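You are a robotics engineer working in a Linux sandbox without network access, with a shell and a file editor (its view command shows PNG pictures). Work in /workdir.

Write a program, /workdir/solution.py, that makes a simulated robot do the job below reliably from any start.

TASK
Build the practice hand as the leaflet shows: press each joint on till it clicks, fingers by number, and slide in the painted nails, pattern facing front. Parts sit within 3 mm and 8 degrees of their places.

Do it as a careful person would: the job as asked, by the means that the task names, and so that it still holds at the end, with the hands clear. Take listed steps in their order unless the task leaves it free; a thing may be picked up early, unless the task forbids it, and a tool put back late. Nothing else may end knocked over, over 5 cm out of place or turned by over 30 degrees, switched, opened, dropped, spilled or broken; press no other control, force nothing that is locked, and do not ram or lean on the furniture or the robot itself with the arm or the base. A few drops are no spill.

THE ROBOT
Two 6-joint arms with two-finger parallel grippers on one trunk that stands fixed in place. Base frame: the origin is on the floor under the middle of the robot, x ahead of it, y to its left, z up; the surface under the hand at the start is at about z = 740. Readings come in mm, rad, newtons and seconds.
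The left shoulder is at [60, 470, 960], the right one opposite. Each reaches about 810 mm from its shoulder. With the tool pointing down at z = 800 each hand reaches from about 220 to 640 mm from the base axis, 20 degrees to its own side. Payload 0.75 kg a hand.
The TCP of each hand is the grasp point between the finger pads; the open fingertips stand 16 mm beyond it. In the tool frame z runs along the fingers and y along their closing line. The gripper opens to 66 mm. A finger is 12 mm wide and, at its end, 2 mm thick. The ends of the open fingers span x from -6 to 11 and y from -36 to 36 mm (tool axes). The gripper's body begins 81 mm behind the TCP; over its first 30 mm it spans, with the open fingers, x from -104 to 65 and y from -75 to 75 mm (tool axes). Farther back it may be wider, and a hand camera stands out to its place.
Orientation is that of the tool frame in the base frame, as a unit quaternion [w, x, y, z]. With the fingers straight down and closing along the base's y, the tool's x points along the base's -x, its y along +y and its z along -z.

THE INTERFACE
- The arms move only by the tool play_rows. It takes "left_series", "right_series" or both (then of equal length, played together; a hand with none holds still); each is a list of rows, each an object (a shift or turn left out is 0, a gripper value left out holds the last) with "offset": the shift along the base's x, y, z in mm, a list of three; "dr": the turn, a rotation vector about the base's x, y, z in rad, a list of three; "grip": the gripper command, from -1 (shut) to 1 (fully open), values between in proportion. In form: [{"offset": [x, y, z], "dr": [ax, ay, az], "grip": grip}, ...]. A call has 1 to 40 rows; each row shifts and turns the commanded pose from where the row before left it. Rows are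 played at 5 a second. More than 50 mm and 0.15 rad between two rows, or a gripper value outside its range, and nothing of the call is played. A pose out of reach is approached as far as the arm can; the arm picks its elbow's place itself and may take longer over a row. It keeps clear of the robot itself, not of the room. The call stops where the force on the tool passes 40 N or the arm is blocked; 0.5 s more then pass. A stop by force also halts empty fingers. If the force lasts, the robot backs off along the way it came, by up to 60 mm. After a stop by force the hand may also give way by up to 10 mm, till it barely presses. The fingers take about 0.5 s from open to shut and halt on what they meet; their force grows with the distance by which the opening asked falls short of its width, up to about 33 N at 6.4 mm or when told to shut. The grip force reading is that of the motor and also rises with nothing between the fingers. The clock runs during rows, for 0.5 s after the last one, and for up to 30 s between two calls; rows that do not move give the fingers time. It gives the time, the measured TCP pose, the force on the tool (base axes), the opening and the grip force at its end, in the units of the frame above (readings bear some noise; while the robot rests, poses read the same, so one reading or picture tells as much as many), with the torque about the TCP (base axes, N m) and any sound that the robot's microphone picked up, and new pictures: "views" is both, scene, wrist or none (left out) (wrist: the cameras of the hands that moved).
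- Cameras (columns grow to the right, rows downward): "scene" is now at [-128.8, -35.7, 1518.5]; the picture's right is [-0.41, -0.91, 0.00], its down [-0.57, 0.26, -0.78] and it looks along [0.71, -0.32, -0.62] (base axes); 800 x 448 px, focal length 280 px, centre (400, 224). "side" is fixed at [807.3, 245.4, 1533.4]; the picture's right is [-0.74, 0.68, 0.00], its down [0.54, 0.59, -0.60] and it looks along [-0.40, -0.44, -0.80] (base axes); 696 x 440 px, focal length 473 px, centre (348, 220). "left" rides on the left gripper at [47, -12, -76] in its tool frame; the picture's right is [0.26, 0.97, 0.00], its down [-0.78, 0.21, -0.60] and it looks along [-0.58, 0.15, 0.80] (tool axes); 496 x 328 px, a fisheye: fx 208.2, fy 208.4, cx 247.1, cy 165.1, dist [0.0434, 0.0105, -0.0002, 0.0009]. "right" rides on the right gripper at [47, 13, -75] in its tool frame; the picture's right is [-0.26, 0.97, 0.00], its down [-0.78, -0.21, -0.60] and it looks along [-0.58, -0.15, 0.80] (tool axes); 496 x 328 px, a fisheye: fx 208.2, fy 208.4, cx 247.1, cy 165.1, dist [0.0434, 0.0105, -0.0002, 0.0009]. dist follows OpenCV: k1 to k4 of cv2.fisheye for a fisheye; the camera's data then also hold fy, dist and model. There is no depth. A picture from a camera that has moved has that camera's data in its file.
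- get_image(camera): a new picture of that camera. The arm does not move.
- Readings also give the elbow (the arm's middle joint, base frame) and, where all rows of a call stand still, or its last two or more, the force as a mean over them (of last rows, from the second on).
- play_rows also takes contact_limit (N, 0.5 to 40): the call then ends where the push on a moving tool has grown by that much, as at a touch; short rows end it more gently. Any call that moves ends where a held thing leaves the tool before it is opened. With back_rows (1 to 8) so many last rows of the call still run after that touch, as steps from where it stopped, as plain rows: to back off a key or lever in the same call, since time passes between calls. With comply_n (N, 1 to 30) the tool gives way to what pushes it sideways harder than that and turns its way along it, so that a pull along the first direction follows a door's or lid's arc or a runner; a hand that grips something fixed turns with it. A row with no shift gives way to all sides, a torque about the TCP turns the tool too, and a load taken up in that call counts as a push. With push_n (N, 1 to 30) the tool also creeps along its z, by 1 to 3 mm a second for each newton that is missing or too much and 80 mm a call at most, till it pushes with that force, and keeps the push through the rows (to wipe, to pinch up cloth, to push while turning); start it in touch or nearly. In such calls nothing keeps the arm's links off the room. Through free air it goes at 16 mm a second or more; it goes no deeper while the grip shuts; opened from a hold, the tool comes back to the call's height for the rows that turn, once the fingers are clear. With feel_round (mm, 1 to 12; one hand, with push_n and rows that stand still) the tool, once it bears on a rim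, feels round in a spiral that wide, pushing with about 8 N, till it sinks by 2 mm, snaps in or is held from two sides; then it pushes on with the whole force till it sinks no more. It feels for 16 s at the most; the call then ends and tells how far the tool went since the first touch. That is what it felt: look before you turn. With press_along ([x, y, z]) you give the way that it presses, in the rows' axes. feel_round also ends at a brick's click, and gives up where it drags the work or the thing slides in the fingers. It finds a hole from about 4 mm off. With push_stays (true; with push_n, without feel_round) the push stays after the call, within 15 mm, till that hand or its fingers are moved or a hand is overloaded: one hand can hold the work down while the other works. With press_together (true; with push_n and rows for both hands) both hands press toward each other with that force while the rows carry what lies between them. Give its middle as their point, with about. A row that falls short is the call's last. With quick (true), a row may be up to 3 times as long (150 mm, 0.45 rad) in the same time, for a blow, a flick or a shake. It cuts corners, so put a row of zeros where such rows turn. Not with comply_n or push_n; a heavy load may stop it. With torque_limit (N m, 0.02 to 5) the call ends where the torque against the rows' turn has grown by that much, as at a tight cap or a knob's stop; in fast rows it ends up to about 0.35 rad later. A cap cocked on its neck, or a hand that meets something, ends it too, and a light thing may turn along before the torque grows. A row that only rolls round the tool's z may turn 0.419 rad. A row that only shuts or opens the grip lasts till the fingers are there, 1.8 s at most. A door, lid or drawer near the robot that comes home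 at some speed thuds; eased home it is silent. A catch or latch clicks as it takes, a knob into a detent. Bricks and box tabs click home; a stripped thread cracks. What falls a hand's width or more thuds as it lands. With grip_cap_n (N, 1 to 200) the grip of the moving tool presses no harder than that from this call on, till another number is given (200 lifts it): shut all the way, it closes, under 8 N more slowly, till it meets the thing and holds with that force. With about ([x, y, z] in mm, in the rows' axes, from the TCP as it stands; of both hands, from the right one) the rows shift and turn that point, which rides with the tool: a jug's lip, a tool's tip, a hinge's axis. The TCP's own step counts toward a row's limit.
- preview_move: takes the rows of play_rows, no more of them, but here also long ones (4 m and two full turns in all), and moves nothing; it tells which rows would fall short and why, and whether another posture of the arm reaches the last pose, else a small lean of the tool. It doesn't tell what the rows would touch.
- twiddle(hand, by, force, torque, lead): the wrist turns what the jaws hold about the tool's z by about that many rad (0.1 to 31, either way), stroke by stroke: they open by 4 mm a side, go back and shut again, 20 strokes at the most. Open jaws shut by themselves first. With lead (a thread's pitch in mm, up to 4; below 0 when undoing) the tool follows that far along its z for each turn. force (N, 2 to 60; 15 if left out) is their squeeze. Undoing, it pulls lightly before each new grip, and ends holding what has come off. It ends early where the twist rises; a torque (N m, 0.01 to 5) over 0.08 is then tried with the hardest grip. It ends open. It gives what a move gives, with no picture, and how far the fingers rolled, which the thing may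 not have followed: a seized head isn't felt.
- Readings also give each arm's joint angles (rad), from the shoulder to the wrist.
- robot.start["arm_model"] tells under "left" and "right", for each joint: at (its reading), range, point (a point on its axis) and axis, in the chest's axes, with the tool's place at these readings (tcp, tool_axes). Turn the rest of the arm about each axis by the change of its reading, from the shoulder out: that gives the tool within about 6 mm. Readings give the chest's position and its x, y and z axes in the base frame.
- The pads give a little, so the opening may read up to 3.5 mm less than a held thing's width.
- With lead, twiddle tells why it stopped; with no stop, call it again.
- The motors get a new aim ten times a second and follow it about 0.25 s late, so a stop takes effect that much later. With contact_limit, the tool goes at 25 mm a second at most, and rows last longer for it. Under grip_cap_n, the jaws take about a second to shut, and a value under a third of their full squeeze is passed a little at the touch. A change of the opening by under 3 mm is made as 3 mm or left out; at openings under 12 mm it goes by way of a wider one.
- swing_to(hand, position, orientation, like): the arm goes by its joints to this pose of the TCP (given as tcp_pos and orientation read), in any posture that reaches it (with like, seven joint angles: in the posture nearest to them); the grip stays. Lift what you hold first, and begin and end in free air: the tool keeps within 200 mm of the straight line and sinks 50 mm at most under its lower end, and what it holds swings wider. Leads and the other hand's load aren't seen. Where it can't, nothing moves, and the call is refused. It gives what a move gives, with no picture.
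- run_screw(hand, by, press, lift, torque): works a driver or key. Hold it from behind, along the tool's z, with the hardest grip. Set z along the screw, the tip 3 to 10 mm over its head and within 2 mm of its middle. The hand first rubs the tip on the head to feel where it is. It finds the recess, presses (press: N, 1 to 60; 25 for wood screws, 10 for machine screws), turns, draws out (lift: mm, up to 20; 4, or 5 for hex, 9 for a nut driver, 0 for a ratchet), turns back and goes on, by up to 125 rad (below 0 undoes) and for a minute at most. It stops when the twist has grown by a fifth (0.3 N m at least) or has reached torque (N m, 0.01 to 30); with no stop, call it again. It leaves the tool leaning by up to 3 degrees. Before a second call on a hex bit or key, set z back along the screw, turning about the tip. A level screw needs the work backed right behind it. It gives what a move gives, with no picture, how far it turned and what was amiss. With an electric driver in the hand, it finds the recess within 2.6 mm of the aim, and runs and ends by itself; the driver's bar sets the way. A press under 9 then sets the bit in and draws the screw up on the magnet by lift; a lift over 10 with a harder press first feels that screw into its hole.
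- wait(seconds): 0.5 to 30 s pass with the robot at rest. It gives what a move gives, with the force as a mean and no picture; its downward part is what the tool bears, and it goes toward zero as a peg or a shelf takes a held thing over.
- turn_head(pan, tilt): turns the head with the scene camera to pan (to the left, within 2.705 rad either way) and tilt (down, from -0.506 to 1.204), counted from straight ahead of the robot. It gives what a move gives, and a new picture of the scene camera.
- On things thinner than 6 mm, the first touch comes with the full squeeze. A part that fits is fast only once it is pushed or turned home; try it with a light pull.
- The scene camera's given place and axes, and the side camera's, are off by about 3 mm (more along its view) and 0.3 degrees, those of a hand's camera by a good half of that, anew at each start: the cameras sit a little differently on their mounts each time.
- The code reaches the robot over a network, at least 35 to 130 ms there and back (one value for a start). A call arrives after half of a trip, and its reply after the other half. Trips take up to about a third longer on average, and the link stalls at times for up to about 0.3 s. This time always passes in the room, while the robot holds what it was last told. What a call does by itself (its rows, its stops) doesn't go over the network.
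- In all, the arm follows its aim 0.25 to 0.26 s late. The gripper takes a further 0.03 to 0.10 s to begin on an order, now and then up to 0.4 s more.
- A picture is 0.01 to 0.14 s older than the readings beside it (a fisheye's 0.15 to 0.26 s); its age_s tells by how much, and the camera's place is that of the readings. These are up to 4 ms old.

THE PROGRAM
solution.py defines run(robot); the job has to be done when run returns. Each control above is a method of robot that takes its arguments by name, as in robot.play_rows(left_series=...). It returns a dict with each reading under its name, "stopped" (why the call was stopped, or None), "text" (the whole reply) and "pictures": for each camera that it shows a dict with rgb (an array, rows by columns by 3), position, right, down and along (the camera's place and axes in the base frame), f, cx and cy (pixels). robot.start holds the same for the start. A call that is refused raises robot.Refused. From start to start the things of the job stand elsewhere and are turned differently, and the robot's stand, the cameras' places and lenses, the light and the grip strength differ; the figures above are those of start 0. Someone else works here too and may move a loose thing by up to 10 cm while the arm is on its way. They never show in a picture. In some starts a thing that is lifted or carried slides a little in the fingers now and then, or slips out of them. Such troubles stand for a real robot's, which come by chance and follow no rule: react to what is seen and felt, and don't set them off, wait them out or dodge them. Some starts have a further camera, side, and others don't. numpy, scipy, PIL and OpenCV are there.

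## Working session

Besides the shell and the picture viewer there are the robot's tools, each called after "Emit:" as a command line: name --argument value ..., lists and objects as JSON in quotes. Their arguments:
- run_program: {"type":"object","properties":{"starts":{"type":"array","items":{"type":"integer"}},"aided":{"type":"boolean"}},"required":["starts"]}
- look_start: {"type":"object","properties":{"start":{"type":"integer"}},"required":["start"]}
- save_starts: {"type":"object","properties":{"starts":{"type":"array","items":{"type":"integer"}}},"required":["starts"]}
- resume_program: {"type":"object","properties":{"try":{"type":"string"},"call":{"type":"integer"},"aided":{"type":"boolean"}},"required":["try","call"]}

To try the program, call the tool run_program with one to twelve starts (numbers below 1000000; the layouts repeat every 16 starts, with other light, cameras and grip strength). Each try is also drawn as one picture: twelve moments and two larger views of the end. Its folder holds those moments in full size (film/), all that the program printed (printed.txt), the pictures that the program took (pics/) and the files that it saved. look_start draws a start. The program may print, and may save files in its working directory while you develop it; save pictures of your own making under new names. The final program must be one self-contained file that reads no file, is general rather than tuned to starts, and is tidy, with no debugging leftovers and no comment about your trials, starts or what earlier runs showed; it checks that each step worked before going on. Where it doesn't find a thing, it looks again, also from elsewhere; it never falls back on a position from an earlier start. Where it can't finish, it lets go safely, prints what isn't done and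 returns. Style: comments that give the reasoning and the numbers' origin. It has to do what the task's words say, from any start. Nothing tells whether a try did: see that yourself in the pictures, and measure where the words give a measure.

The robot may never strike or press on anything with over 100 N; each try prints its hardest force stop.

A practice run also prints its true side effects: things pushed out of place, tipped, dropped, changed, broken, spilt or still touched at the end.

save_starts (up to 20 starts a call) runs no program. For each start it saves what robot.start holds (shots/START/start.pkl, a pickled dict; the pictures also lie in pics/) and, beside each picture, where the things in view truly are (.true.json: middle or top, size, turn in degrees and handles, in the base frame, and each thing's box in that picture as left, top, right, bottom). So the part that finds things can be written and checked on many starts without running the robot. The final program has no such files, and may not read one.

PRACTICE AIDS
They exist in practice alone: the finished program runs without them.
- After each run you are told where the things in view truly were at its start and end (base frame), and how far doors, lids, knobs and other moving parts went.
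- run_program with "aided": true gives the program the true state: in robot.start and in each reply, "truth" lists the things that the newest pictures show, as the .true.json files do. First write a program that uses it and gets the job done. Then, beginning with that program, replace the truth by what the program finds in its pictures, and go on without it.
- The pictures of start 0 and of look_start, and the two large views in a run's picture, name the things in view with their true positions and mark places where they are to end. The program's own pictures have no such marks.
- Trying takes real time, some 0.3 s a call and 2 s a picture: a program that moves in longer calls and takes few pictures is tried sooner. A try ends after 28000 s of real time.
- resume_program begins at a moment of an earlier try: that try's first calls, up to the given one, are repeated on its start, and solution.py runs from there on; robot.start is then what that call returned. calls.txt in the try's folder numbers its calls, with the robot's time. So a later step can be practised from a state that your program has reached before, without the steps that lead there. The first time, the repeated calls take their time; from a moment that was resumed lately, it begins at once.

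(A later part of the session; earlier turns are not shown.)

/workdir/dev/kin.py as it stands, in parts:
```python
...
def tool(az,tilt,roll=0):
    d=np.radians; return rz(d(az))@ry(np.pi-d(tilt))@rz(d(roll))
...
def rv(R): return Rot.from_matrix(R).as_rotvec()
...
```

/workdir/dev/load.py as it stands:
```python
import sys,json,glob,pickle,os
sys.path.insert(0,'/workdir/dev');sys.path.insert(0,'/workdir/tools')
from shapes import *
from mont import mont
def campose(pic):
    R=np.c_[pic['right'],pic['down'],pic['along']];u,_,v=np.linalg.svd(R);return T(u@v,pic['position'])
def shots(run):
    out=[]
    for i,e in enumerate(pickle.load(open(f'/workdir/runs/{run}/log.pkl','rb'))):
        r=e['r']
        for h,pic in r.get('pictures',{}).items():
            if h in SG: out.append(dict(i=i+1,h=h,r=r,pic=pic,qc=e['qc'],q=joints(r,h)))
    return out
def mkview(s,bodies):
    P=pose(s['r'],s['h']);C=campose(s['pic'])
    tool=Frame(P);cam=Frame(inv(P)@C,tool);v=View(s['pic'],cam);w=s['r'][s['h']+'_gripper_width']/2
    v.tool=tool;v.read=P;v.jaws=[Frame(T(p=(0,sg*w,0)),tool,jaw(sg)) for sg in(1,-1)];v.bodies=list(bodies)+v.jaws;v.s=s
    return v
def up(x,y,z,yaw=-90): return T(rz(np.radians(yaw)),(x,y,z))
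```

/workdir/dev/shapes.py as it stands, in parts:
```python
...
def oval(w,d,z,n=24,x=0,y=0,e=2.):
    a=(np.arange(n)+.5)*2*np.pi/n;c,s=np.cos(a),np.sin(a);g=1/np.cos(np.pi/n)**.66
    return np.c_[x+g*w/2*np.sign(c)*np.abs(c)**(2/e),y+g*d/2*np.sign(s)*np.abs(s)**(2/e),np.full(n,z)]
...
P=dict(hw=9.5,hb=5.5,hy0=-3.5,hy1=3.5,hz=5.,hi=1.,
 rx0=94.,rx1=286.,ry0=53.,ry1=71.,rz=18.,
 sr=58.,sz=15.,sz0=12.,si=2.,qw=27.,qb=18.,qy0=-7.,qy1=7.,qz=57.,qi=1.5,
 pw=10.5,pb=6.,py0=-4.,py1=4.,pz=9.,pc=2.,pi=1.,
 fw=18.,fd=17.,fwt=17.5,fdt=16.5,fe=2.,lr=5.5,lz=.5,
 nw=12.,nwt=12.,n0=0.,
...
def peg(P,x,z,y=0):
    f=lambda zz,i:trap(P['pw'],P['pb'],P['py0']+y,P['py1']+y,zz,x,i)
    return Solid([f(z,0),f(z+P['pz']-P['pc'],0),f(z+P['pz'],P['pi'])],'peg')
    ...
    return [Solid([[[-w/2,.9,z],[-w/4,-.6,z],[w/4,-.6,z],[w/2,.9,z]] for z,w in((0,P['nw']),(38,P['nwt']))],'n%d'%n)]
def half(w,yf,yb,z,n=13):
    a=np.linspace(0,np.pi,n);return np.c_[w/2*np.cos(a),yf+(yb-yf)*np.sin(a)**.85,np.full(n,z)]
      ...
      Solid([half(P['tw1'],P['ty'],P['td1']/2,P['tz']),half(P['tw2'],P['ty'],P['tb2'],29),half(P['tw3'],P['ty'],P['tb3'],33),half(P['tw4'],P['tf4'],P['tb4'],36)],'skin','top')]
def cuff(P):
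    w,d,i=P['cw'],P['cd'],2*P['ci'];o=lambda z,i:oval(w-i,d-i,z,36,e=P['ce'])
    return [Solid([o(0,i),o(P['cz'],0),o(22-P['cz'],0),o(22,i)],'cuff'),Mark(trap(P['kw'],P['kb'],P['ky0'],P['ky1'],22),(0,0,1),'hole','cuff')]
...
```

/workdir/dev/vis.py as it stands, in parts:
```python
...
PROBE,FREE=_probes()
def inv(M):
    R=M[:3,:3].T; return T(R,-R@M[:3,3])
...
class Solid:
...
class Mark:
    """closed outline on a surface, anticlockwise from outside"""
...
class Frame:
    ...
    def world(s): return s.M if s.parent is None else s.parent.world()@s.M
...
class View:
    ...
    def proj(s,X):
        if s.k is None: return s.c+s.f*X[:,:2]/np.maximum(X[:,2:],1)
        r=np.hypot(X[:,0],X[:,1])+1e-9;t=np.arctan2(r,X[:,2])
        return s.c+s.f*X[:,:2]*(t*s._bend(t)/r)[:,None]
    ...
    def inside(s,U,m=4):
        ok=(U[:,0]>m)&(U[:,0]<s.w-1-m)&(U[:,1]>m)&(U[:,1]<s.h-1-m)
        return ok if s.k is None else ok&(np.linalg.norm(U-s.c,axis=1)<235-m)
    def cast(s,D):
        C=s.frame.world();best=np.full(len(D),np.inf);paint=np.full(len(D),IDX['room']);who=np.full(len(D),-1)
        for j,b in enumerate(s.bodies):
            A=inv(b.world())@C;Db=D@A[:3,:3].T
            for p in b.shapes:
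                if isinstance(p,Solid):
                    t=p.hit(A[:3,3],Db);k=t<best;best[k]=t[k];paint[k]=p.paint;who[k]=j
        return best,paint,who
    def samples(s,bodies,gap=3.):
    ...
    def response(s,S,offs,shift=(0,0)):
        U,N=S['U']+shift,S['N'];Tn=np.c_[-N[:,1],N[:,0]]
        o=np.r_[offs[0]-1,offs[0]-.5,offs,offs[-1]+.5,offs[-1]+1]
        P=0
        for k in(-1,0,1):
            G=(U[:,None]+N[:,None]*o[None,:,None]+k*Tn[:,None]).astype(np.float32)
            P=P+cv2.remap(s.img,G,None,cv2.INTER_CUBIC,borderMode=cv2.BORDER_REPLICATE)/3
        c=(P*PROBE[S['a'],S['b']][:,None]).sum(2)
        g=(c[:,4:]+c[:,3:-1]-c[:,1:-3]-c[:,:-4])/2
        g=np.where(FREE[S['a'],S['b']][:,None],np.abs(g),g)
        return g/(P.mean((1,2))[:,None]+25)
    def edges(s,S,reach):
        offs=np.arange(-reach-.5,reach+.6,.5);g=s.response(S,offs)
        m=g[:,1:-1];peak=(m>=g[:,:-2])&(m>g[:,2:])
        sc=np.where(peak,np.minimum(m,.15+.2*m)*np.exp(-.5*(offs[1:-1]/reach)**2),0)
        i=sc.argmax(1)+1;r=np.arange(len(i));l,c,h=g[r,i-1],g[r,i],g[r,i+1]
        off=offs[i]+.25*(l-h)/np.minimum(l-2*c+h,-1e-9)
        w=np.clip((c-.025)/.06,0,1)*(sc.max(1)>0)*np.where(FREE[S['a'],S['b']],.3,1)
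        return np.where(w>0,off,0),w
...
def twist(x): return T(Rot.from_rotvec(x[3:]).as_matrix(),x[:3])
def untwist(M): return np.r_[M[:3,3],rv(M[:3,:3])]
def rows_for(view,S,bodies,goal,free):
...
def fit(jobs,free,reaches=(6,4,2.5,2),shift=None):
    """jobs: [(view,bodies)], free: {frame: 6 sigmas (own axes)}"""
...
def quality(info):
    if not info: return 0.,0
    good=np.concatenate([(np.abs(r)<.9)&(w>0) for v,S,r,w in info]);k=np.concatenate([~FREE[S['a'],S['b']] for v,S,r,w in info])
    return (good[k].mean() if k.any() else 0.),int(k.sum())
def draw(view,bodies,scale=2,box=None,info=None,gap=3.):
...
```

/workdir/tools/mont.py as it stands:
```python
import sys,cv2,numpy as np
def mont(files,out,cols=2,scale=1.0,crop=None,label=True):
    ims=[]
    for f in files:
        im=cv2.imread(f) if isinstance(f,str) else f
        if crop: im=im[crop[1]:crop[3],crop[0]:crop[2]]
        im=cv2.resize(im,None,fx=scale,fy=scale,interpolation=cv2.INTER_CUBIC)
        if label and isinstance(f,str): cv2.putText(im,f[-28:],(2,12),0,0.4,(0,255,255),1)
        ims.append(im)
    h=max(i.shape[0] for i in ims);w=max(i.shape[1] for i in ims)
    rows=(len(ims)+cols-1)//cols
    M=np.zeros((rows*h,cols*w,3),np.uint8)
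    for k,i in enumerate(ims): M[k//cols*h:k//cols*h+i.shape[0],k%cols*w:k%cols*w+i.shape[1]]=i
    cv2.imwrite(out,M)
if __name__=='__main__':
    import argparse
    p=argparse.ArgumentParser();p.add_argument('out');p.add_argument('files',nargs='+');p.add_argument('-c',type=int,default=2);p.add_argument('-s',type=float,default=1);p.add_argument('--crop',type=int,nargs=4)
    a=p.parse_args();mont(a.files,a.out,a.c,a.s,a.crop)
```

Emit:
run_program --starts '[4,9]' --aided true

```text
start 4: the program ran to its end; ended at 321 s after 129 calls; force stops 0; side effects: none; picture: runs/005_start4/film.png
truly, at the start (base frame, mm): wrist cuff middle [499.0, 63.0, 759.0], turned 16.0 degrees; painted nail middle [605.0, -238.0, 769.0], turned -90.0 degrees; painted nail middle [605.0, -318.0, 769.0], turned -90.0 degrees; painted nail middle [605.0, -198.0, 769.0], turned -90.0 degrees; painted nail middle [605.0, -158.0, 769.0], turned -90.0 degrees; painted nail middle [605.0, -278.0, 769.0], turned -90.0 degrees; practice palm middle [588.0, 138.0, 795.0], turned -90.0 degrees; practice thumb middle [377.0, -273.0, 748.0], turned -173.0 degrees; practice fingertip middle [538.0, -158.0, 766.0], turned -90.0 degrees; practice finger middle [475.0, -158.0, 774.0], turned -90.0 degrees; practice fingertip middle [573.0, -209.0, 757.0], turned -146.0 degrees; practice finger middle [457.0, -321.0, 756.0], turned -19.0 degrees; practice fingertip middle [538.0, -238.0, 766.0], turned -90.0 degrees; practice finger middle [475.0, -198.0, 776.0], turned -90.0 degrees; practice fingertip middle [678.0, -248.0, 749.0], turned 14.0 degrees; practice finger middle [475.0, -238.0, 770.0], turned -90.0 degrees
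truly, at the end (base frame, mm): wrist cuff middle [499.0, 63.0, 759.0], turned 16.0 degrees; practice palm middle [588.0, 138.0, 795.0], turned -90.0 degrees; practice thumb middle [377.0, -273.0, 748.0], turned -173.0 degrees; practice fingertip middle [538.0, -158.0, 766.0], turned -90.0 degrees; practice finger middle [475.0, -158.0, 774.0], turned -90.0 degrees; practice fingertip middle [573.0, -209.0, 757.0], turned -146.0 degrees; practice finger middle [457.0, -321.0, 756.0], turned -19.0 degrees; practice fingertip middle [538.0, -238.0, 766.0], turned -90.0 degrees; practice finger middle [475.0, -198.0, 776.0], turned -90.0 degrees; practice fingertip middle [678.0, -248.0, 749.0], turned 14.0 degrees; practice finger middle [475.0, -238.0, 770.0], turned -90.0 degrees; practice fingertip middle [511.0, -362.0, 750.0], turned 59.0 degrees; practice leaflet middle [775.0, 13.0, 873.0], turned -89.0 degrees; practice stand middle [543.0, -48.0, 778.0], turned -90.0 degrees; practice work board middle [543.0, -48.0, 753.0], turned -90.0 degrees; pink t-shirt middle [662.0, 385.0, 775.0], its own corners (two of the hem, then the upper outer ends) [[686.0, 325.0, 741.0], [639.0, 376.0, 741.0], [672.0, 493.0, 741.0], [701.0, 410.0, 741.0]], the middle of its top edge [684.0, 401.0, 817.0], 17% lying open
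: joint 4 at its end (1 is at the shoulder); short by 1.0 mm and 0.087 rad)']
113 right at [621.5  53.8 885.8] err [161.5 113.8  -4.2] dq mrad [  -37.   267.  -192.  3053. -1992.   312.] F [7.1, 7.1, -1.3] w 0.0
   TEXT ['right hand out of reach, approached as far as the arm can: row 1 (row 1: joint 4 at its end (1 is at the shoulder); short by 1.0 mm and 0.087 rad)']
115 right at [620.8  53.9 883.2] err [160.8 113.9  -6.8] dq mrad [  -37.   258.  -161.  3054. -1963.  1085.] F [10.7, 10.4, -2.0] w 66.0
   TEXT ['right hand out of reach, approached as far as the arm can: row 3 (row 3: joint 2 at its end (1 is at the shoulder); short by 1.0 mm and 0.052 rad)']
117 right at [622.4  53.6 926.2] err [162.4 113.6  36.2] dq mrad [   29.   297.  -356.  2601. -2167. -1524.] F [-7.5, -11.2, 6.1] w 0.0
   TEXT ['right hand out of reach, approached as far as the arm can: row 7 (row 7: joint 2, 4 at its end (1 is at the shoulder); short by 3.0 mm and 0.07 rad)']
119 right at [642.   56.2 888.1] err [182.  116.2  -1.9] dq mrad [  -93.   745. -1155.   399.    75.  1984.] F [5.0, 6.9, -1.4] w 66.0
   TEXT ['right hand out of reach, approached as far as the arm can: row 5 (row 5: joint 2 at its end (1 is at the shoulder); short by 2.0 mm and 0.105 rad)']
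121 right at [646.4  49.7 900.4] err [186.4 109.7  10.4] dq mrad [  -41.   766. -1242.  -416.  -122.   -10.] F [-1.2, -3.1, 3.2] w 66.0
   TEXT ['right hand out of reach, approached as far as the arm can: row 2 (row 2: joint 2 at its end (1 is at the shoulder); short by 7.0 mm and 0.052 rad)']
123 right at [647.8  59.4 912. ] err [207.8 219.4 -18. ] dq mrad [   38.   922. -1164.  2389. -1080.    -3.] F [-1.9, -2.8, 3.9] w 66.0
124 right at [647.3  60.  910.7] err [207.3 220.  -19.3] dq mrad [   36.   924. -1158.  2368. -1071.    21.] F [-1.3, -2.8, 3.4] w 0.0
125 right at [648.   58.9 910.8] err [208.  218.9 -19.2] dq mrad [   36.   922. -1158.  2359. -1077.    30.] F [1.2, 0.8, 0.6] w 10.0
126 right at [647.7  58.3 909.9] err [207.7 218.3 -20.1] dq mrad [   36.   922. -1158.  2372. -1082.    21.] F [-1.6, -2.5, 2.4] w 20.0
127 right at [647.   58.9 908.9] err [207.  218.9 -21.1] dq mrad [   36.   922. -1158.  2408. -1080.   -12.] F [0.0, 1.6, -1.7] w 32.8
128 right at [647.7  58.7 911.4] err [207.7 218.7 -18.6] dq mrad [   36.   921. -1162.  2408. -1085.   -13.] F [-1.9, -3.7, 3.2] w 48.8
129 right at [647.8  58.6 911.6] err [207.8 218.6 -18.4] dq mrad [   38.   922. -1164.  2407. -1087.   -13.] F [0.0, -0.7, 1.0] w 66.0

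start 9: the program ran to its end; ended at 420 s after 147 calls; force stops 0; side effects: none; picture: runs/005_start9/film.png
truly, at the start (base frame, mm): wrist cuff middle [488.0, 122.0, 759.0], turned -90.0 degrees; painted nail middle [605.0, -238.0, 769.0], turned -90.0 degrees; painted nail middle [605.0, -318.0, 769.0], turned -90.0 degrees; painted nail middle [605.0, -198.0, 769.0], turned -90.0 degrees; painted nail middle [605.0, -158.0, 769.0], turned -90.0 degrees; painted nail middle [605.0, -278.0, 769.0], turned -90.0 degrees; practice palm middle [588.0, 138.0, 795.0], turned -90.0 degrees; practice thumb middle [407.0, -312.0, 748.0], turned 5.0 degrees; practice fingertip middle [583.0, 41.0, 757.0], turned 43.0 degrees; practice finger middle [475.0, -158.0, 774.0], turned -90.0 degrees; practice fingertip middle [559.0, -176.0, 757.0], turned -170.0 degrees; practice finger middle [475.0, -318.0, 779.0], turned -90.0 degrees; practice fingertip middle [538.0, -238.0, 766.0], turned -90.0 degrees; practice finger middle [475.0, -198.0, 776.0], turned -90.0 degrees; practice fingertip middle [504.0, -388.0, 749.0], turned 74.0 degrees; practice finger middle [475.0, -238.0, 770.0], turned -90.0 degrees
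truly, at the end (base frame, mm): wrist cuff middle [488.0, 122.0, 759.0], turned -90.0 degrees; painted nail middle [605.0, -238.0, 769.0], turned -90.0 degrees; painted nail middle [605.0, -318.0, 769.0], turned -90.0 degrees; painted nail middle [605.0, -198.0, 769.0], turned -90.0 degrees; painted nail middle [605.0, -158.0, 769.0], turned -90.0 degrees; painted nail middle [605.0, -278.0, 769.0], turned -90.0 degrees; practice palm middle [588.0, 138.0, 795.0], turned -90.0 degrees; practice thumb middle [407.0, -312.0, 748.0], turned 5.0 degrees; practice fingertip middle [583.0, 41.0, 757.0], turned 43.0 degrees; practice finger middle [475.0, -158.0, 774.0], turned -90.0 degrees; practice fingertip middle [559.0, -176.0, 757.0], turned -170.0 degrees; practice finger middle [475.0, -318.0, 779.0], turned -90.0 degrees; practice fingertip middle [538.0, -238.0, 766.0], turned -90.0 degrees; practice finger middle [475.0, -198.0, 776.0], turned -90.0 degrees; practice fingertip middle [504.0, -388.0, 749.0], turned 74.0 degrees; practice finger middle [475.0, -238.0, 770.0], turned -90.0 degrees
3. -1. 41. 13.] F [5.0, -2.5, -2.5] w 66.1
124 left at [ 549.   215.3 1039.4] err [ -1.68   0.53 -12.45] dq mrad [ 12.   1.  11. -32.  45.  44.] F [0.6, 0.1, -2.4] w 66.1
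   TEXT ["left hand out of reach, approached as far as the arm can: row 10 (row 10: the arm can't take that pose from this posture; short by 6.0 mm and 0.105 rad)"]
125 left at [ 571.2  278.7 1047. ] err [241.2 -51.3  47. ] dq mrad [ -129.   263.   -61. -1550. -1372. -1539.] F [5.2, -1.3, -2.2] w 66.1
   TEXT ["left hand out of reach, approached as far as the arm can: row 1 (row 1: the arm can't take that pose from this posture; short by 14.0 mm and 0.052 rad)"]
126 left at [ 571.2  278.7 1047.1] err [151.2 168.7 117.1] dq mrad [ -304.  -133.  -207.  -533.   370. -1840.] F [3.5, -1.5, -1.0] w 66.1
127 right at [457.2 -63.2 885.8] err [-2.8 -3.2 -4.2] dq mrad [ -2. -14.  40.   5. -15.  -6.] F [-7.7, -7.9, -0.4] w 66.1
129 right at [456.2 -60.4 887.8] err [-3.8 -0.4 -2.2] dq mrad [-2.  5.  0. 17. 13.  2.] F [-7.7, -7.9, -0.7] w 66.1
131 right at [456.8 -60.7 886.1] err [-3.2 -0.7 -3.9] dq mrad [ -4.  24. -33.  17.  39.  -2.] F [-1.7, -1.1, 1.1] w 0.0
133 right at [458.5 -62.2 886.3] err [-1.5 -2.2 -3.7] dq mrad [ -4.  49. -82.   7.  78.   6.] F [-7.7, -8.5, -1.5] w 65.8
135 right at [458.9 -63.4 876.2] err [ -1.1  -3.4 -13.8] dq mrad [  1.  14.  19. -10. -10.  -0.] F [1.9, 0.4, -0.9] w 0.0
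137 right at [460.7 -63.9 878.7] err [  0.7  -3.9 -11.3] dq mrad [ -11.   17.   -1.  103.    0. -102.] F [3.6, 4.3, -2.3] w 65.8
139 right at [458.8 -63.8 880.4] err [-1.2 -3.8 -9.6] dq mrad [  4.  16. -13.   9.  51.   5.] F [1.3, 1.5, -2.0] w 65.8
141 right at [ 434.2 -161.3  918.8] err [ -5.8  -1.3 -11.2] dq mrad [  0.  11.  16.  22.  -0. -34.] F [0.5, 0.7, -3.1] w 65.8
142 right at [ 435.2 -162.   919.6] err [ -4.8  -2.  -10.4] dq mrad [  0.  10.  15.  15.  -0. -20.] F [-0.2, -0.5, -2.2] w 0.0
143 right at [ 435.3 -161.9  920. ] err [ -4.7  -1.9 -10. ] dq mrad [ -4.  10.  13.  22.  -0. -26.] F [0.8, 0.1, -1.8] w 10.1
144 right at [ 436.1 -162.6  920.5] err [-3.9 -2.6 -9.5] dq mrad [ -4.  10.  13.  15.  -0. -19.] F [1.0, 1.4, -1.6] w 19.9
145 right at [ 435.5 -162.7  920.5] err [-4.5 -2.7 -9.5] dq mrad [ -4.   8.  13.  17.   5. -19.] F [-1.6, -0.4, -2.8] w 33.0
146 right at [ 435.6 -161.8  920.9] err [-4.4 -1.8 -9.1] dq mrad [ -4.   8.  11.  21.   2. -19.] F [0.1, 0.8, -1.8] w 49.0
147 right at [ 436.  -161.5  921.3] err [-4.  -1.5 -8.7] dq mrad [ -4.   8.  11.  21.  -0. -19.] F [1.1, 1.0, -2.4] w 66.1
```

```bash
cd /workdir; ls runs; ls -la --time-style=full-iso runs/00[56]*/pics/000_left.png runs/00[56]*/log.pkl; grep -h -E "STOP|TEXT|UNRE" runs/00[56]*/printed.txt | cut -c1-300
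```

```text
002_start1
003_start4
004_start4
005_start4
005_start9
-rw-r--r-- 1 agent agent 46994171 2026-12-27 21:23:23.809521322 +0000 runs/005_start4/log.pkl
-rw-r--r-- 1 agent agent   259648 1970-01-01 00:00:00.000000000 +0000 runs/005_start4/pics/000_left.png
-rw-r--r-- 1 agent agent 53913938 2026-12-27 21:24:26.645523973 +0000 runs/005_start9/log.pkl
-rw-r--r-- 1 agent agent   212467 1970-01-01 00:00:00.000000000 +0000 runs/005_start9/pics/000_left.png
   TEXT ["right hand out of reach, approached as far as the arm can: row 6 (row 6: the arm can't take that pose from this posture; short by 5.0 mm and 0.087 rad)"]
   TEXT ['left hand out of reach, approached as far as the arm can: row 16 (row 16: joint 6 at its end (1 is at the shoulder); short by 18.0 mm and 0.087 rad)']
   TEXT ['left hand out of reach, approached as far as the arm can: row 3 (row 3: joint 6 at its end (1 is at the shoulder); short by 22.0 mm and 0.087 rad)']
   TEXT ['left hand out of reach, approached as far as the arm can: row 1 (row 1: joint 6 at its end (1 is at the shoulder); short by 1.0 mm and 0.052 rad)']
   TEXT ['left hand out of reach, approached as far as the arm can: row 2 (row 2: joint 6 at its end (1 is at the shoulder); short by 6.0 mm and 0.105 rad)']
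   TEXT ['left hand out of reach, approached as far as the arm can: row 1 (row 1: joint 6 at its end (1 is at the shoulder); short by 3.0 mm and 0.035 rad)']
   TEXT ['left hand out of reach, approached as far as the arm can: row 21 (row 21: the arm is stretched; short by 5.0 mm and 0.035 rad)']
   TEXT ['left hand out of reach, approached as far as the arm can: row 1 (row 1: the arm is stretched; short by 6.0 mm and 0.017 rad)']
   TEXT ['right hand out of reach, approached as far as the arm can: row 17 (row 17: joint 2 at its end (1 is at the shoulder); short by 20.0 mm and 0.0 rad)']
   TEXT ['right hand out of reach, approached as far as the arm can: row 3 (row 3: joint 4 at its end (1 is at the shoulder); short by 1.0 mm and 0.087 rad)']
   TEXT ['right hand out of reach, approached as far as the arm can: row 1 (row 1: joint 4 at its end (1 is at the shoulder); short by 1.0 mm and 0.087 rad)']
   TEXT ['right hand out of reach, approached as far as the arm can: row 1 (row 1: joint 4 at its end (1 is at the shoulder); short by 1.0 mm and 0.087 rad)']
   TEXT ['right hand out of reach, approached as far as the arm can: row 3 (row 3: joint 2 at its end (1 is at the shoulder); short by 1.0 mm and 0.052 rad)']
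   TEXT ['right hand out of reach, approached as far as the arm can: row 7 (row 7: joint 2, 4 at its end (1 is at the shoulder); short by 3.0 mm and 0.07 rad)']
   TEXT ['right hand out of reach, approached as far as the arm can: row 5 (row 5: joint 2 at its end (1 is at the shoulder); short by 2.0 mm and 0.105 rad)']
   TEXT ['right hand out of reach, approached as far as the arm can: row 2 (row 2: joint 2 at its end (1 is at the shoulder); short by 7.0 mm and 0.052 rad)']
   TEXT ["left hand out of reach, approached as far as the arm can: row 10 (row 10: the arm can't take that pose from this posture; short by 6.0 mm and 0.105 rad)"]
   TEXT ["left hand out of reach, approached as far as the arm can: row 1 (row 1: the arm can't take that pose from this posture; short by 14.0 mm and 0.052 rad)"]
```

```bash
cd /workdir/dev; cat >> shapes.py <<'E'
P.update(ax=26.,az=85.,bx=-72.,bz=55.,mw=103.,md=24.,me=4.,mw1=100.,md1=26.,mz1=65.,mw2=78.,md2=30.,mz2=35.,mw3=52.,md3=34.,mz3=10.,mw4=52.,md4=37.,me2=2.6,mtop=2.,mc=3.,
 ly=-15.,lh=72.,lrr=5.5,l1x=-63.,l1y=-13.,l1z=35.,bw=22.,bd=22.,bz1=45.,bx1=-70.,bx2=-35.,bz2=18.,bw2=30.,bd2=24.)
def disc(x,y,z,r,n):
    a=np.arange(16)*np.pi/8
    return Mark(np.c_[x+r*np.cos(a),np.full(16,y),z+r*np.sin(a)],(0,-1,0),'label' if n==1 else 'n%d'%n,'skin')
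def palm(P):
    o=lambda w,d,z,e:oval(w,d,z,32,e=e)
    S=[Solid([o(P['mw3'],P['md3'],P['mz3'],2.),o(P['mw2'],P['md2'],P['mz2'],P['me2']),o(P['mw1'],P['md1'],P['mz1'],P['me']),o(P['mw'],P['md'],P['az']-P['mc'],P['me']),o(P['mw']-P['mtop'],P['md']-P['mtop'],P['az'],P['me'])],'skin','top'),
       Solid([o(P['mw4'],P['md4'],0,2.),o(P['mw3'],P['md3'],P['mz3'],2.)],'skin','foot'),
       Solid([oval(P['bw2'],P['bd2'],P['bz2'],x=P['bx2']),oval(P['bw']+2,P['bd'],P['bz1'],x=P['bx1']),oval(P['bw'],P['bd'],P['bz'],x=P['bx'])],'skin','top')]
    S+=[peg(P,P['bx'],P['bz'])]+[peg(P,(k-1.5)*P['ax'],P['az']) for k in range(4)]
    S+=[disc((k-1.5)*P['ax'],P['ly'],P['lh'],P['lrr'],k+2) for k in range(4)]+[disc(P['l1x'],P['l1y'],P['l1z'],P['lrr'],1)]
    return S
if __import__('os').path.exists('/workdir/dev/P.json'): P.update(__import__('json').load(open('/workdir/dev/P.json')))
E
cat > ba.py <<'E'
from load import *
def scene(start):
    B=Frame(up(543,-48,748),None,name='board');O=[B,Frame(up(543,-48,748),None,name='stand'),Frame(up(588,122,748),None,name='palm')]
    st={4:((2,-158),(4,-198),(5,-238)),9:((2,-158),(4,-198),(5,-238),(3,-318))}[start]
    O+=[Frame(up(475,y,748),None,name='finger%d'%n) for n,y in st]+[Frame(up(538,y,748),None,name='tip') for y in{4:(-158,-238),9:(-238,)}[start]]
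    O+=[Frame(up(605,-158-40*k,750),None,name='nail%d'%n) for k,n in enumerate((4,3,1,5,2))]
    O+=[Frame({4:up(499,63,748,16),9:up(488,122,748)}[start],None,name='cuff')]
    return O
def make(name,P):
    if name[-1].isdigit(): return globals()[name[:-1]](P,int(name[-1]))
    return globals()[name](P)
def dress(O,P):
    c={}
    for o in O:
        if o.name not in c: c[o.name]=make(o.name,P)
        o.shapes=c[o.name]
def ba(views,O,P,names,free,reach=2.5,sig0=1.5):
    dress(O,P);n=len(names);m=n+6*len(free);fr=list(free)
    kinds={o.name for o in O};dV={}
    base={k:make(k,P) for k in kinds}
    for j,nm in enumerate(names):
        Q=dict(P);Q[nm]+=.01
        for k in kinds:
            for i,(a,b) in enumerate(zip(base[k],make(k,Q))):
                d=(b.V-a.V)/.01
                if np.abs(d).max()>1e-6: dV.setdefault((k,i),[]).append((j,d))
    H=np.diag(np.r_[np.full(n,1/sig0**2),[1/s**2 for f in fr for s in free[f]]]);b=np.zeros(m);keep=[];res=[]
    for v in views:
        bod=[o for o in v.bodies if o.name];S=v.samples(bod)
        if S is None or len(S['U'])<30: continue
        off,w=v.edges(S,reach);J,r=rows_for(v,S,bod,S['U']+S['N']*off[:,None],[v.tool]+fr+bod)
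        Jp=np.zeros((len(r),n));Jb=J[:,6+6*len(fr):]
        for jb,o in enumerate(bod):
            for i in range(len(o.shapes)):
                k=np.nonzero((S['body']==jb)&(S['shape']==i))[0]
                if not len(k): continue
                for j,d in dV.get((o.name,i),[]):
                    t=S['t'][k,None];Jp[k,j]=(Jb[k,6*jb:6*jb+3]*(d[S['E'][k,0]]*(1-t)+d[S['E'][k,1]]*t)).sum(1)
        ww=w/(1+(r/(reach*.25))**2);A=np.c_[Jp,J[:,6:6+6*len(fr)]];C=J[:,:6]
        pr=1/np.array([8,8,8,.08,.08,.08])**2
        Hc=(C.T*ww)@C+np.diag(pr);bc=C.T@(ww*r)-pr*untwist(inv(v.read)@v.tool.M);X=(C.T*ww)@A;Hi=np.linalg.inv(Hc)
        H+=(A.T*ww)@A-X.T@Hi@X;b+=A.T@(ww*r)-X.T@Hi@bc;keep.append((v,Hi,bc,X));res.append(np.abs(r[w>.5]))
    x=np.linalg.solve(H,b)
    for j,nm in enumerate(names): P[nm]+=x[j]
    for i,f in enumerate(fr): f.M=f.M@twist(x[n+6*i:n+6*i+6])
    for v,Hi,bc,X in keep: v.tool.M=v.tool.M@twist(Hi@(bc-X@x))
    dress(O,P);print('median res',np.median(np.concatenate(res)).round(3),'step',np.abs(x[:n]).max().round(2))
    return dict(zip(names,np.sqrt(np.diag(np.linalg.inv(H)))))
def load_all():
    O={4:scene(4),9:scene(9)};V=[]
    for run,st in(('004_start4',4),('005_start4',4),('005_start9',9)):
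        dress(O[st],P)
        for s in shots(run):
            v=mkview(s,O[st]);v.run=run;v.st=st;v.img=v.img.astype(np.float32);s['pic']=None;s['r']={k:x for k,x in s['r'].items() if k!='pictures'}
            info,H=fit([(v,O[st])],{v.tool:[6,6,6,.06,.06,.06]},reaches=(8,6,4,3,2),shift=30)
            v.q=quality(info)
            if v.q[0]>.4 and v.q[1]>100: V.append(v)
    return O,V
E
cat > t2.py <<'E'
from ba import *
O,V=load_all();print(len(V))
allO=O[4]+O[9]
names=[k for k in P if k not in('n0',)]
free={o:[1,1,.01,.0001,.0001,.03] for o in allO if o.name in('cuff','palm')}
free.update({o:[.3,.3,.2,.02,.02,.02] for o in allO if o.name.startswith('nail')})
for reach in(6,6,5,5,4,4,3,3,2.5,2.5,2,2,2,2): sd=ba(V,allO,P,names,free,reach)
print(' '.join(f'{k}={P[k]:.2f}({sd[k]:.2f})' for k in names))
for o in free: print(o.name,o.M[:3,3],np.degrees(rv(o.M[:3,:3])))
json.dump(P,open('P.json','w'))
pickle.dump((O,V),open('ov.pkl','wb'))
E
time python3 t2.py
```

```text
177
median res 0.521 step 4.88
median res 0.325 step 3.26
median res 0.281 step 2.41
median res 0.264 step 2.08
median res 0.252 step 1.6
median res 0.243 step 1.64
median res 0.233 step 2.13
median res 0.228 step 0.92
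median res 0.224 step 0.83
median res 0.22 step 0.68
median res 0.215 step 0.48
median res 0.212 step 0.44
median res 0.21 step 0.53
median res 0.208 step 0.53
hw=-1.67(1.14) hb=-1.74(0.76) hy0=1.06(0.45) hy1=-1.38(0.53) hz=5.83(0.15) hi=-4.04(0.45) rx0=93.22(0.07) rx1=287.21(0.10) ry0=52.14(0.04) ry1=73.16(0.06) rz=11.76(0.09) sr=57.31(0.02) sz=20.68(0.14) sz0=15.36(0.06) si=16.34(1.32) qw=22.61(0.18) qb=10.96(0.32) qy0=-4.34(0.07) qy1=4.17(0.09) qz=59.85(0.13) qi=1.05(1.50) pw=8.88(0.06) pb=5.03(0.10) py0=-3.31(0.03) py1=3.01(0.04) pz=9.80(0.06) pc=1.63(0.08) pi=2.83(0.27) fw=18.43(0.07) fd=17.18(0.08) fwt=18.17(0.07) fdt=17.03(0.07) fe=2.20(0.02) lr=6.24(0.04) lz=0.53(0.00) nw=12.84(0.18) nwt=10.25(0.12) tw=17.67(0.13) td=16.29(0.12) te=2.69(0.07) tz=23.56(0.18) tw1=19.34(0.13) td1=17.82(0.13) ty=1.11(0.21) tw2=18.06(0.20) tb2=8.64(0.09) tw3=15.08(0.22) tb3=7.03(0.09) tw4=9.15(0.45) tb4=2.99(0.35) tf4=-2.01(0.11) cw=57.70(0.14) cd=41.90(0.13) ce=2.28(0.02) ci=1.14(0.08) cz=1.95(0.16) kw=25.24(0.49) kb=16.23(0.44) ky0=-6.50(0.10) ky1=6.31(0.14) ax=25.50(0.03) az=85.54(0.06) bx=-73.08(0.09) bz=52.53(0.12) mw=102.93(0.19) md=24.69(0.15) me=4.42(0.12) mw1=100.24(0.35) md1=26.84(0.69) mz1=61.65(0.82) mw2=90.25(0.53) md2=32.06(0.96) mz2=41.08(0.64) mw3=56.94(0.55) md3=38.00(0.65) mz3=11.76(0.62) mw4=53.84(0.21) md4=36.87(0.19) me2=3.64(0.27) mtop=3.87(0.20) mc=3.28(0.24) ly=-13.91(0.08) lh=74.83(0.06) lrr=5.79(0.02) l1x=-62.06(0.14) l1y=-13.68(0.18) l1z=39.02(0.18) bw=20.33(0.29) bd=19.92(0.23) bz1=38.59(0.41) bx1=-68.09(0.41) bx2=-34.16(1.28) bz2=21.28(0.83) bw2=32.03(1.43) bd2=28.92(0.70)
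palm [587.87 122.55 748.01] [  0.01   0.01 -89.97]
cuff [498.89  63.41 747.99] [-0.    0.   16.48]
palm [587.85 122.86 748.  ] [  0.01   0.01 -89.97]
cuff [487.73 122.98 748.01] [  0.    0.  -89.8]
nail4 [ 605.53 -157.91  749.56] [  0.6   -0.23 -89.89]
nail3 [ 605.37 -197.97  749.8 ] [  0.39  -0.32 -91.65]
nail1 [ 605.1  -238.39  749.91] [ -0.21  -0.5  -93.51]
nail5 [ 605.66 -278.58  749.58] [  0.16  -0.83 -91.22]
nail2 [ 605.84 -318.82  749.62] [  0.45  -0.97 -93.18]
nail4 [ 605.23 -158.02  749.34] [ -0.26   0.05 -89.15]
nail3 [ 605.41 -198.01  749.27] [  0.03  -0.13 -90.13]
nail1 [ 605.3  -238.45  750.04] [ -0.21  -1.34 -92.97]
nail5 [ 605.17 -278.02  749.27] [ -0.09   0.5  -88.51]
nail2 [ 605.17 -318.06  749.66] [ -0.02   0.17 -91.97]
real	1m3.196s
user	1m35.403s
sys	0m1.549s
```

```bash
cd /workdir/dev; cat > show.py <<'E'
from ba import *
def gallery(V,pick,local,rad,n,size=400,dots=True):
    c=[]
    for v in V:
        for o in v.bodies:
            if pick(o):
                X=app(o.world(),np.array([local],float));Xc=app(inv(v.frame.world()),X);U=v.proj(Xc);d=np.linalg.norm(Xc)
                if not v.inside(U,25)[0]: continue
                t,p,w=v.cast(Xc/d)
                if t[0]<d-rad: continue
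                e=app(inv(o.world()),v.frame.world()[:3,3][None])[0]-local
                c.append((d,v,U[0],e/np.linalg.norm(e)))
    c.sort(key=lambda z:z[0]);c=[z for z in c if z[0]<c[0][0]*1.7];sel=[c[0]]
    while len(sel)<min(n,len(c)): sel.append(max(c,key=lambda z:min(np.linalg.norm(z[3]-s[3]) for s in sel)/z[0]))
    out=[]
    for d,v,U,e in sel:
        h=int(rad*208/d)+1;u,w=np.round(U).astype(int);sc=max(2,int(size/2/h))
        out.append(cv2.resize(draw(v,[o for o in v.bodies if o.name and dots],sc,(u-h,w-h,u+h,w+h),gap=2.),(size,size)))
    return out
if __name__=='__main__':
    O,V=pickle.load(open('ov.pkl','rb'));dress(O[4]+O[9],P)
    ims=gallery(V,lambda o:o.name=='tip',(0,0,20),22,5,340)+gallery(V,lambda o:o.name=='finger4',(0,0,40),24,5,340)+gallery(V,lambda o:o.name=='stand',(0,0,30),65,5,340)+gallery(V,lambda o:o.name=='palm',(-15,0,50),70,5,340)
    mont(ims,'/workdir/v/a.png',5)
E
python3 show.py
```

```text
(no output)
```

View /workdir/v/a.png

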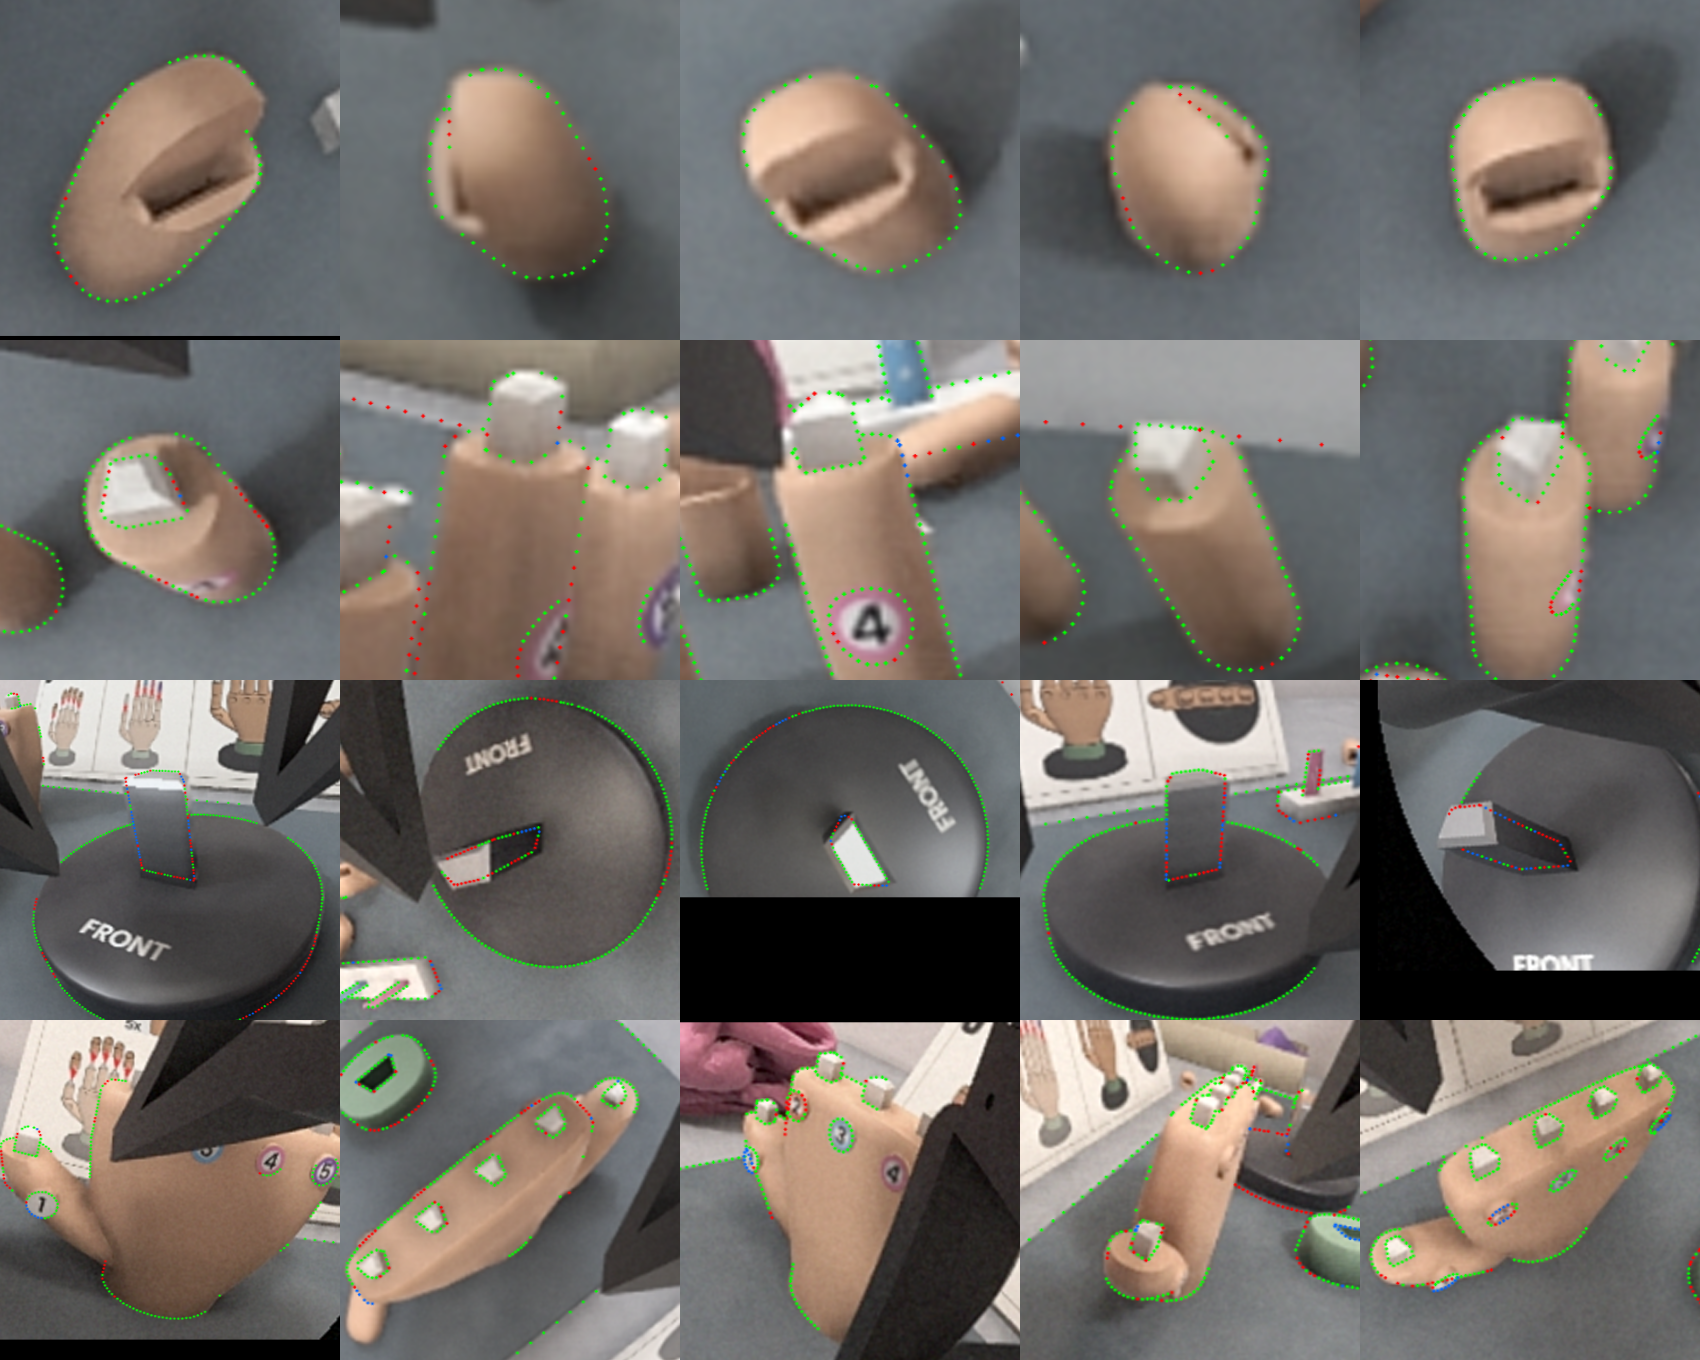

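```bash
cd /workdir/dev; python3 - <<'E'
import re,json
s=open('shapes.py').read()
a=s.index('def half(');b=s.index('def cuff(')
s=s[:a]+'''def cut(R,yf):
    R=R.copy();k=R[:,1]<yf;i=np.nonzero(k)[0]
    if not len(i): return R
    return R
def half(w,d,yc,yf,z,e,n=15):
    s0=np.clip((yf-yc)/(d/2),-.99,.99);a0=np.arcsin(np.sign(s0)*abs(s0)**(e/2));a=np.linspace(a0,np.pi-a0,n);c,s=np.cos(a),np.sin(a)
    return np.c_[w/2*np.sign(c)*np.abs(c)**(2/e),yc+d/2*np.sign(s)*np.abs(s)**(2/e),np.full(n,z)]
def tip(P):
    e=P['te'];z=P['tz'];yf=P['tf']
    return [Solid([oval(P['tw'],P['td'],0,e=e),oval(P['tw0'],P['td0'],11,e=e),oval(P['tw1'],P['td1'],z,e=e)],'skin'),
      Solid([half(P['tw1'],P['td1'],0,yf,z,e),half(P['tw2'],P['td2'],P['yc2'],yf,29,e),half(P['tw3'],P['td3'],P['yc3'],yf,33,e),half(P['tw4'],P['td4'],P['yc4'],yf,P['th'],e)],'skin','top')]
'''+s[b:]
s=s.replace("    return S\nif __import__","    return S\nP.update(tw0=18.8,td0=17.2,tf=-3.,td2=16.,yc2=0.,td3=13.,yc3=0.,td4=7.,yc4=0.,th=36.)\nif __import__")
open('shapes.py','w').write(s)
P=json.load(open('P.json'));P.update(hw=8.5,hb=5.,hy0=-3.,hy1=3.,hz=5.,hi=1.,sr=58,sz=16,sz0=14,si=2,qw=24,qb=14,qy0=-6,qy1=6,qz=58,qi=1.5,pi=1.,pz=9,pc=2,tw=18.4,td=17,te=2.3,tw1=18.6,td1=17,tz=22.,nw=12,nwt=11)
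for k in('ty','tb2','tb3','tb4','tf4'): P.pop(k)
json.dump(P,open('P.json','w'))
s=open('vis.py').read()
s=s.replace("        c=(P*PROBE[S['a'],S['b']][:,None]).sum(2)\n","        Y=P.mean((1,2))[:,None,None];G=GAMMA[0];P=(np.maximum(P,1)/Y)**G;P*=Y/P.mean((1,2))[:,None,None]\n        c=(P*PROBE[S['a'],S['b']][:,None]).sum(2)/G\n").replace("def inv(M)","GAMMA=[1.]\ndef inv(M)")
open('vis.py','w').write(s)
E
cat > t3.py <<'E'
from ba import *
import vis
P0=dict(P)
for g in(1.,1.6,2.2):
    vis.GAMMA[0]=g;P.update(P0)
    O,V=pickle.load(open('ov.pkl','rb'));allO=O[4]+O[9]
    names=[k for k in P if k not in('n0','ty','tb2','tb3','tb4','tf4','si','qi','pi','hi','qz')]
    free={o:[1,1,.01,.0001,.0001,.03] for o in allO if o.name in('cuff','palm')}
    free.update({o:[.3,.3,.2,.02,.02,.02] for o in allO if o.name.startswith('nail')})
    so=sys.stdout;sys.stdout=open(os.devnull,'w')
    for reach in(4,3,2.5,2,2,2): sd=ba(V,allO,P,names,free,reach,.7)
    sys.stdout=so;sd=ba(V,allO,P,names,free,2,.7)
    print(g,' '.join(f'{k}={P[k]:.2f}' for k in names))
    for o in free:
        if o.name[0]!='n': print(o.name,o.M[:3,3],np.degrees(rv(o.M[:3,:3])))
    json.dump(P,open(f'P{g}.json','w'));pickle.dump((O,V),open(f'ov{g}.pkl','wb'))
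E
time python3 t3.py
```

```text
median res 0.218 step 0.36
1.0 hw=9.15 hb=4.29 hy0=-3.06 hy1=3.10 hz=6.97 rx0=93.16 rx1=287.22 ry0=51.96 ry1=73.24 rz=11.60 sr=57.30 sz=16.41 sz0=15.39 qw=23.24 qb=10.32 qy0=-4.35 qy1=5.59 pw=8.86 pb=5.02 py0=-3.30 py1=3.00 pz=9.61 pc=1.62 fw=18.41 fd=17.16 fwt=18.11 fdt=16.99 fe=2.20 lr=6.22 lz=0.53 nw=12.83 nwt=10.24 tw=17.42 td=16.19 te=2.64 tz=23.80 tw1=19.15 td1=17.59 tw2=17.77 tw3=14.83 tw4=9.62 cw=57.69 cd=41.88 ce=2.28 ci=1.14 cz=1.94 kw=25.20 kb=16.26 ky0=-6.47 ky1=6.30 ax=25.50 az=85.50 bx=-73.10 bz=52.45 mw=102.97 md=24.72 me=4.41 mw1=100.18 md1=26.81 mz1=61.49 mw2=90.29 md2=32.02 mz2=41.10 mw3=57.24 md3=38.03 mz3=11.98 mw4=53.89 md4=36.92 me2=3.65 mtop=3.77 mc=3.35 ly=-13.91 lh=74.82 lrr=5.79 l1x=-62.06 l1y=-13.68 l1z=39.00 bw=20.34 bd=19.97 bz1=38.61 bx1=-68.02 bx2=-34.21 bz2=21.37 bw2=32.24 bd2=29.04 tw0=19.02 td0=17.68 tf=-2.13 td2=16.26 yc2=0.23 td3=12.72 yc3=0.50 td4=7.22 yc4=0.77 th=35.35
palm [587.88 122.57 748.01] [  0.02   0.01 -89.97]
cuff [498.88  63.43 747.98] [-0.    0.   16.49]
palm [587.88 122.87 747.99] [  0.01   0.01 -89.98]
cuff [487.73 122.99 748.02] [  0.     0.   -89.78]
median res 0.217 step 0.24
1.6 hw=9.02 hb=4.05 hy0=-2.97 hy1=2.98 hz=6.99 rx0=93.23 rx1=287.05 ry0=52.08 ry1=73.09 rz=11.64 sr=57.35 sz=16.46 sz0=15.52 qw=23.50 qb=11.07 qy0=-4.34 qy1=5.65 pw=9.00 pb=4.99 py0=-3.28 py1=3.16 pz=9.49 pc=2.09 fw=18.28 fd=17.11 fwt=17.79 fdt=16.53 fe=2.22 lr=6.17 lz=0.53 nw=14.49 nwt=10.30 tw=17.14 td=16.19 te=2.74 tz=23.95 tw1=18.74 td1=17.02 tw2=17.43 tw3=14.47 tw4=9.11 cw=57.21 cd=41.40 ce=2.27 ci=0.92 cz=1.66 kw=25.45 kb=16.66 ky0=-6.51 ky1=6.43 ax=25.48 az=85.43 bx=-72.94 bz=52.43 mw=102.82 md=24.30 me=4.45 mw1=101.14 md1=27.34 mz1=62.78 mw2=91.28 md2=31.50 mz2=41.41 mw3=55.88 md3=37.91 mz3=11.15 mw4=53.93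 md4=36.65 me2=3.58 mtop=3.05 mc=3.57 ly=-13.97 lh=74.91 lrr=5.84 l1x=-61.79 l1y=-13.54 l1z=38.58 bw=20.17 bd=19.61 bz1=38.23 bx1=-67.39 bx2=-33.76 bz2=22.02 bw2=31.74 bd2=29.10 tw0=18.68 td0=17.19 tf=-1.94 td2=16.33 yc2=-0.06 td3=12.95 yc3=0.18 td4=6.85 yc4=0.58 th=35.50
palm [587.94 122.35 748.01] [  0.02   0.01 -90.  ]
cuff [498.85  63.34 747.98] [-0.    0.   16.36]
palm [587.91 122.67 747.99] [  0.01   0.01 -89.96]
cuff [487.75 122.75 748.01] [  0.    -0.   -89.96]
median res 0.229 step 0.25
2.2 hw=8.95 hb=3.81 hy0=-2.88 hy1=2.83 hz=7.04 rx0=93.31 rx1=286.90 ry0=52.20 ry1=72.97 rz=11.66 sr=57.41 sz=16.47 sz0=15.58 qw=23.62 qb=11.50 qy0=-4.24 qy1=5.63 pw=9.11 pb=5.00 py0=-3.29 py1=3.29 pz=9.34 pc=2.69 fw=18.22 fd=17.11 fwt=17.60 fdt=16.26 fe=2.23 lr=6.12 lz=0.54 nw=15.24 nwt=10.57 tw=16.89 td=16.22 te=2.79 tz=24.06 tw1=18.53 td1=16.76 tw2=17.31 tw3=14.35 tw4=9.02 cw=56.66 cd=40.97 ce=2.27 ci=0.76 cz=1.23 kw=25.71 kb=16.82 ky0=-6.60 ky1=6.55 ax=25.47 az=85.37 bx=-72.84 bz=52.35 mw=102.42 md=23.96 me=4.46 mw1=101.70 md1=27.22 mz1=63.42 mw2=91.68 md2=31.22 mz2=41.65 mw3=55.48 md3=37.68 mz3=10.76 mw4=53.83 md4=36.44 me2=3.59 mtop=2.70 mc=3.41 ly=-13.96 lh=74.92 lrr=5.88 l1x=-61.38 l1y=-13.30 l1z=38.36 bw=20.14 bd=19.39 bz1=38.78 bx1=-67.47 bx2=-33.53 bz2=22.57 bw2=31.63 bd2=29.38 tw0=18.49 td0=16.73 tf=-1.81 td2=16.26 yc2=-0.19 td3=13.12 yc3=0.00 td4=6.78 yc4=0.54 th=35.57
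palm [587.96 122.36 748.01] [  0.02   0.01 -90.  ]
cuff [498.87  63.35 747.98] [-0.    0.   16.44]
palm [587.94 122.59 747.98] [  0.01   0.01 -89.97]
cuff [487.79 122.68 748.01] [  0.    -0.   -89.99]
real	1m9.290s
user	1m57.317s
sys	0m1.954s
```

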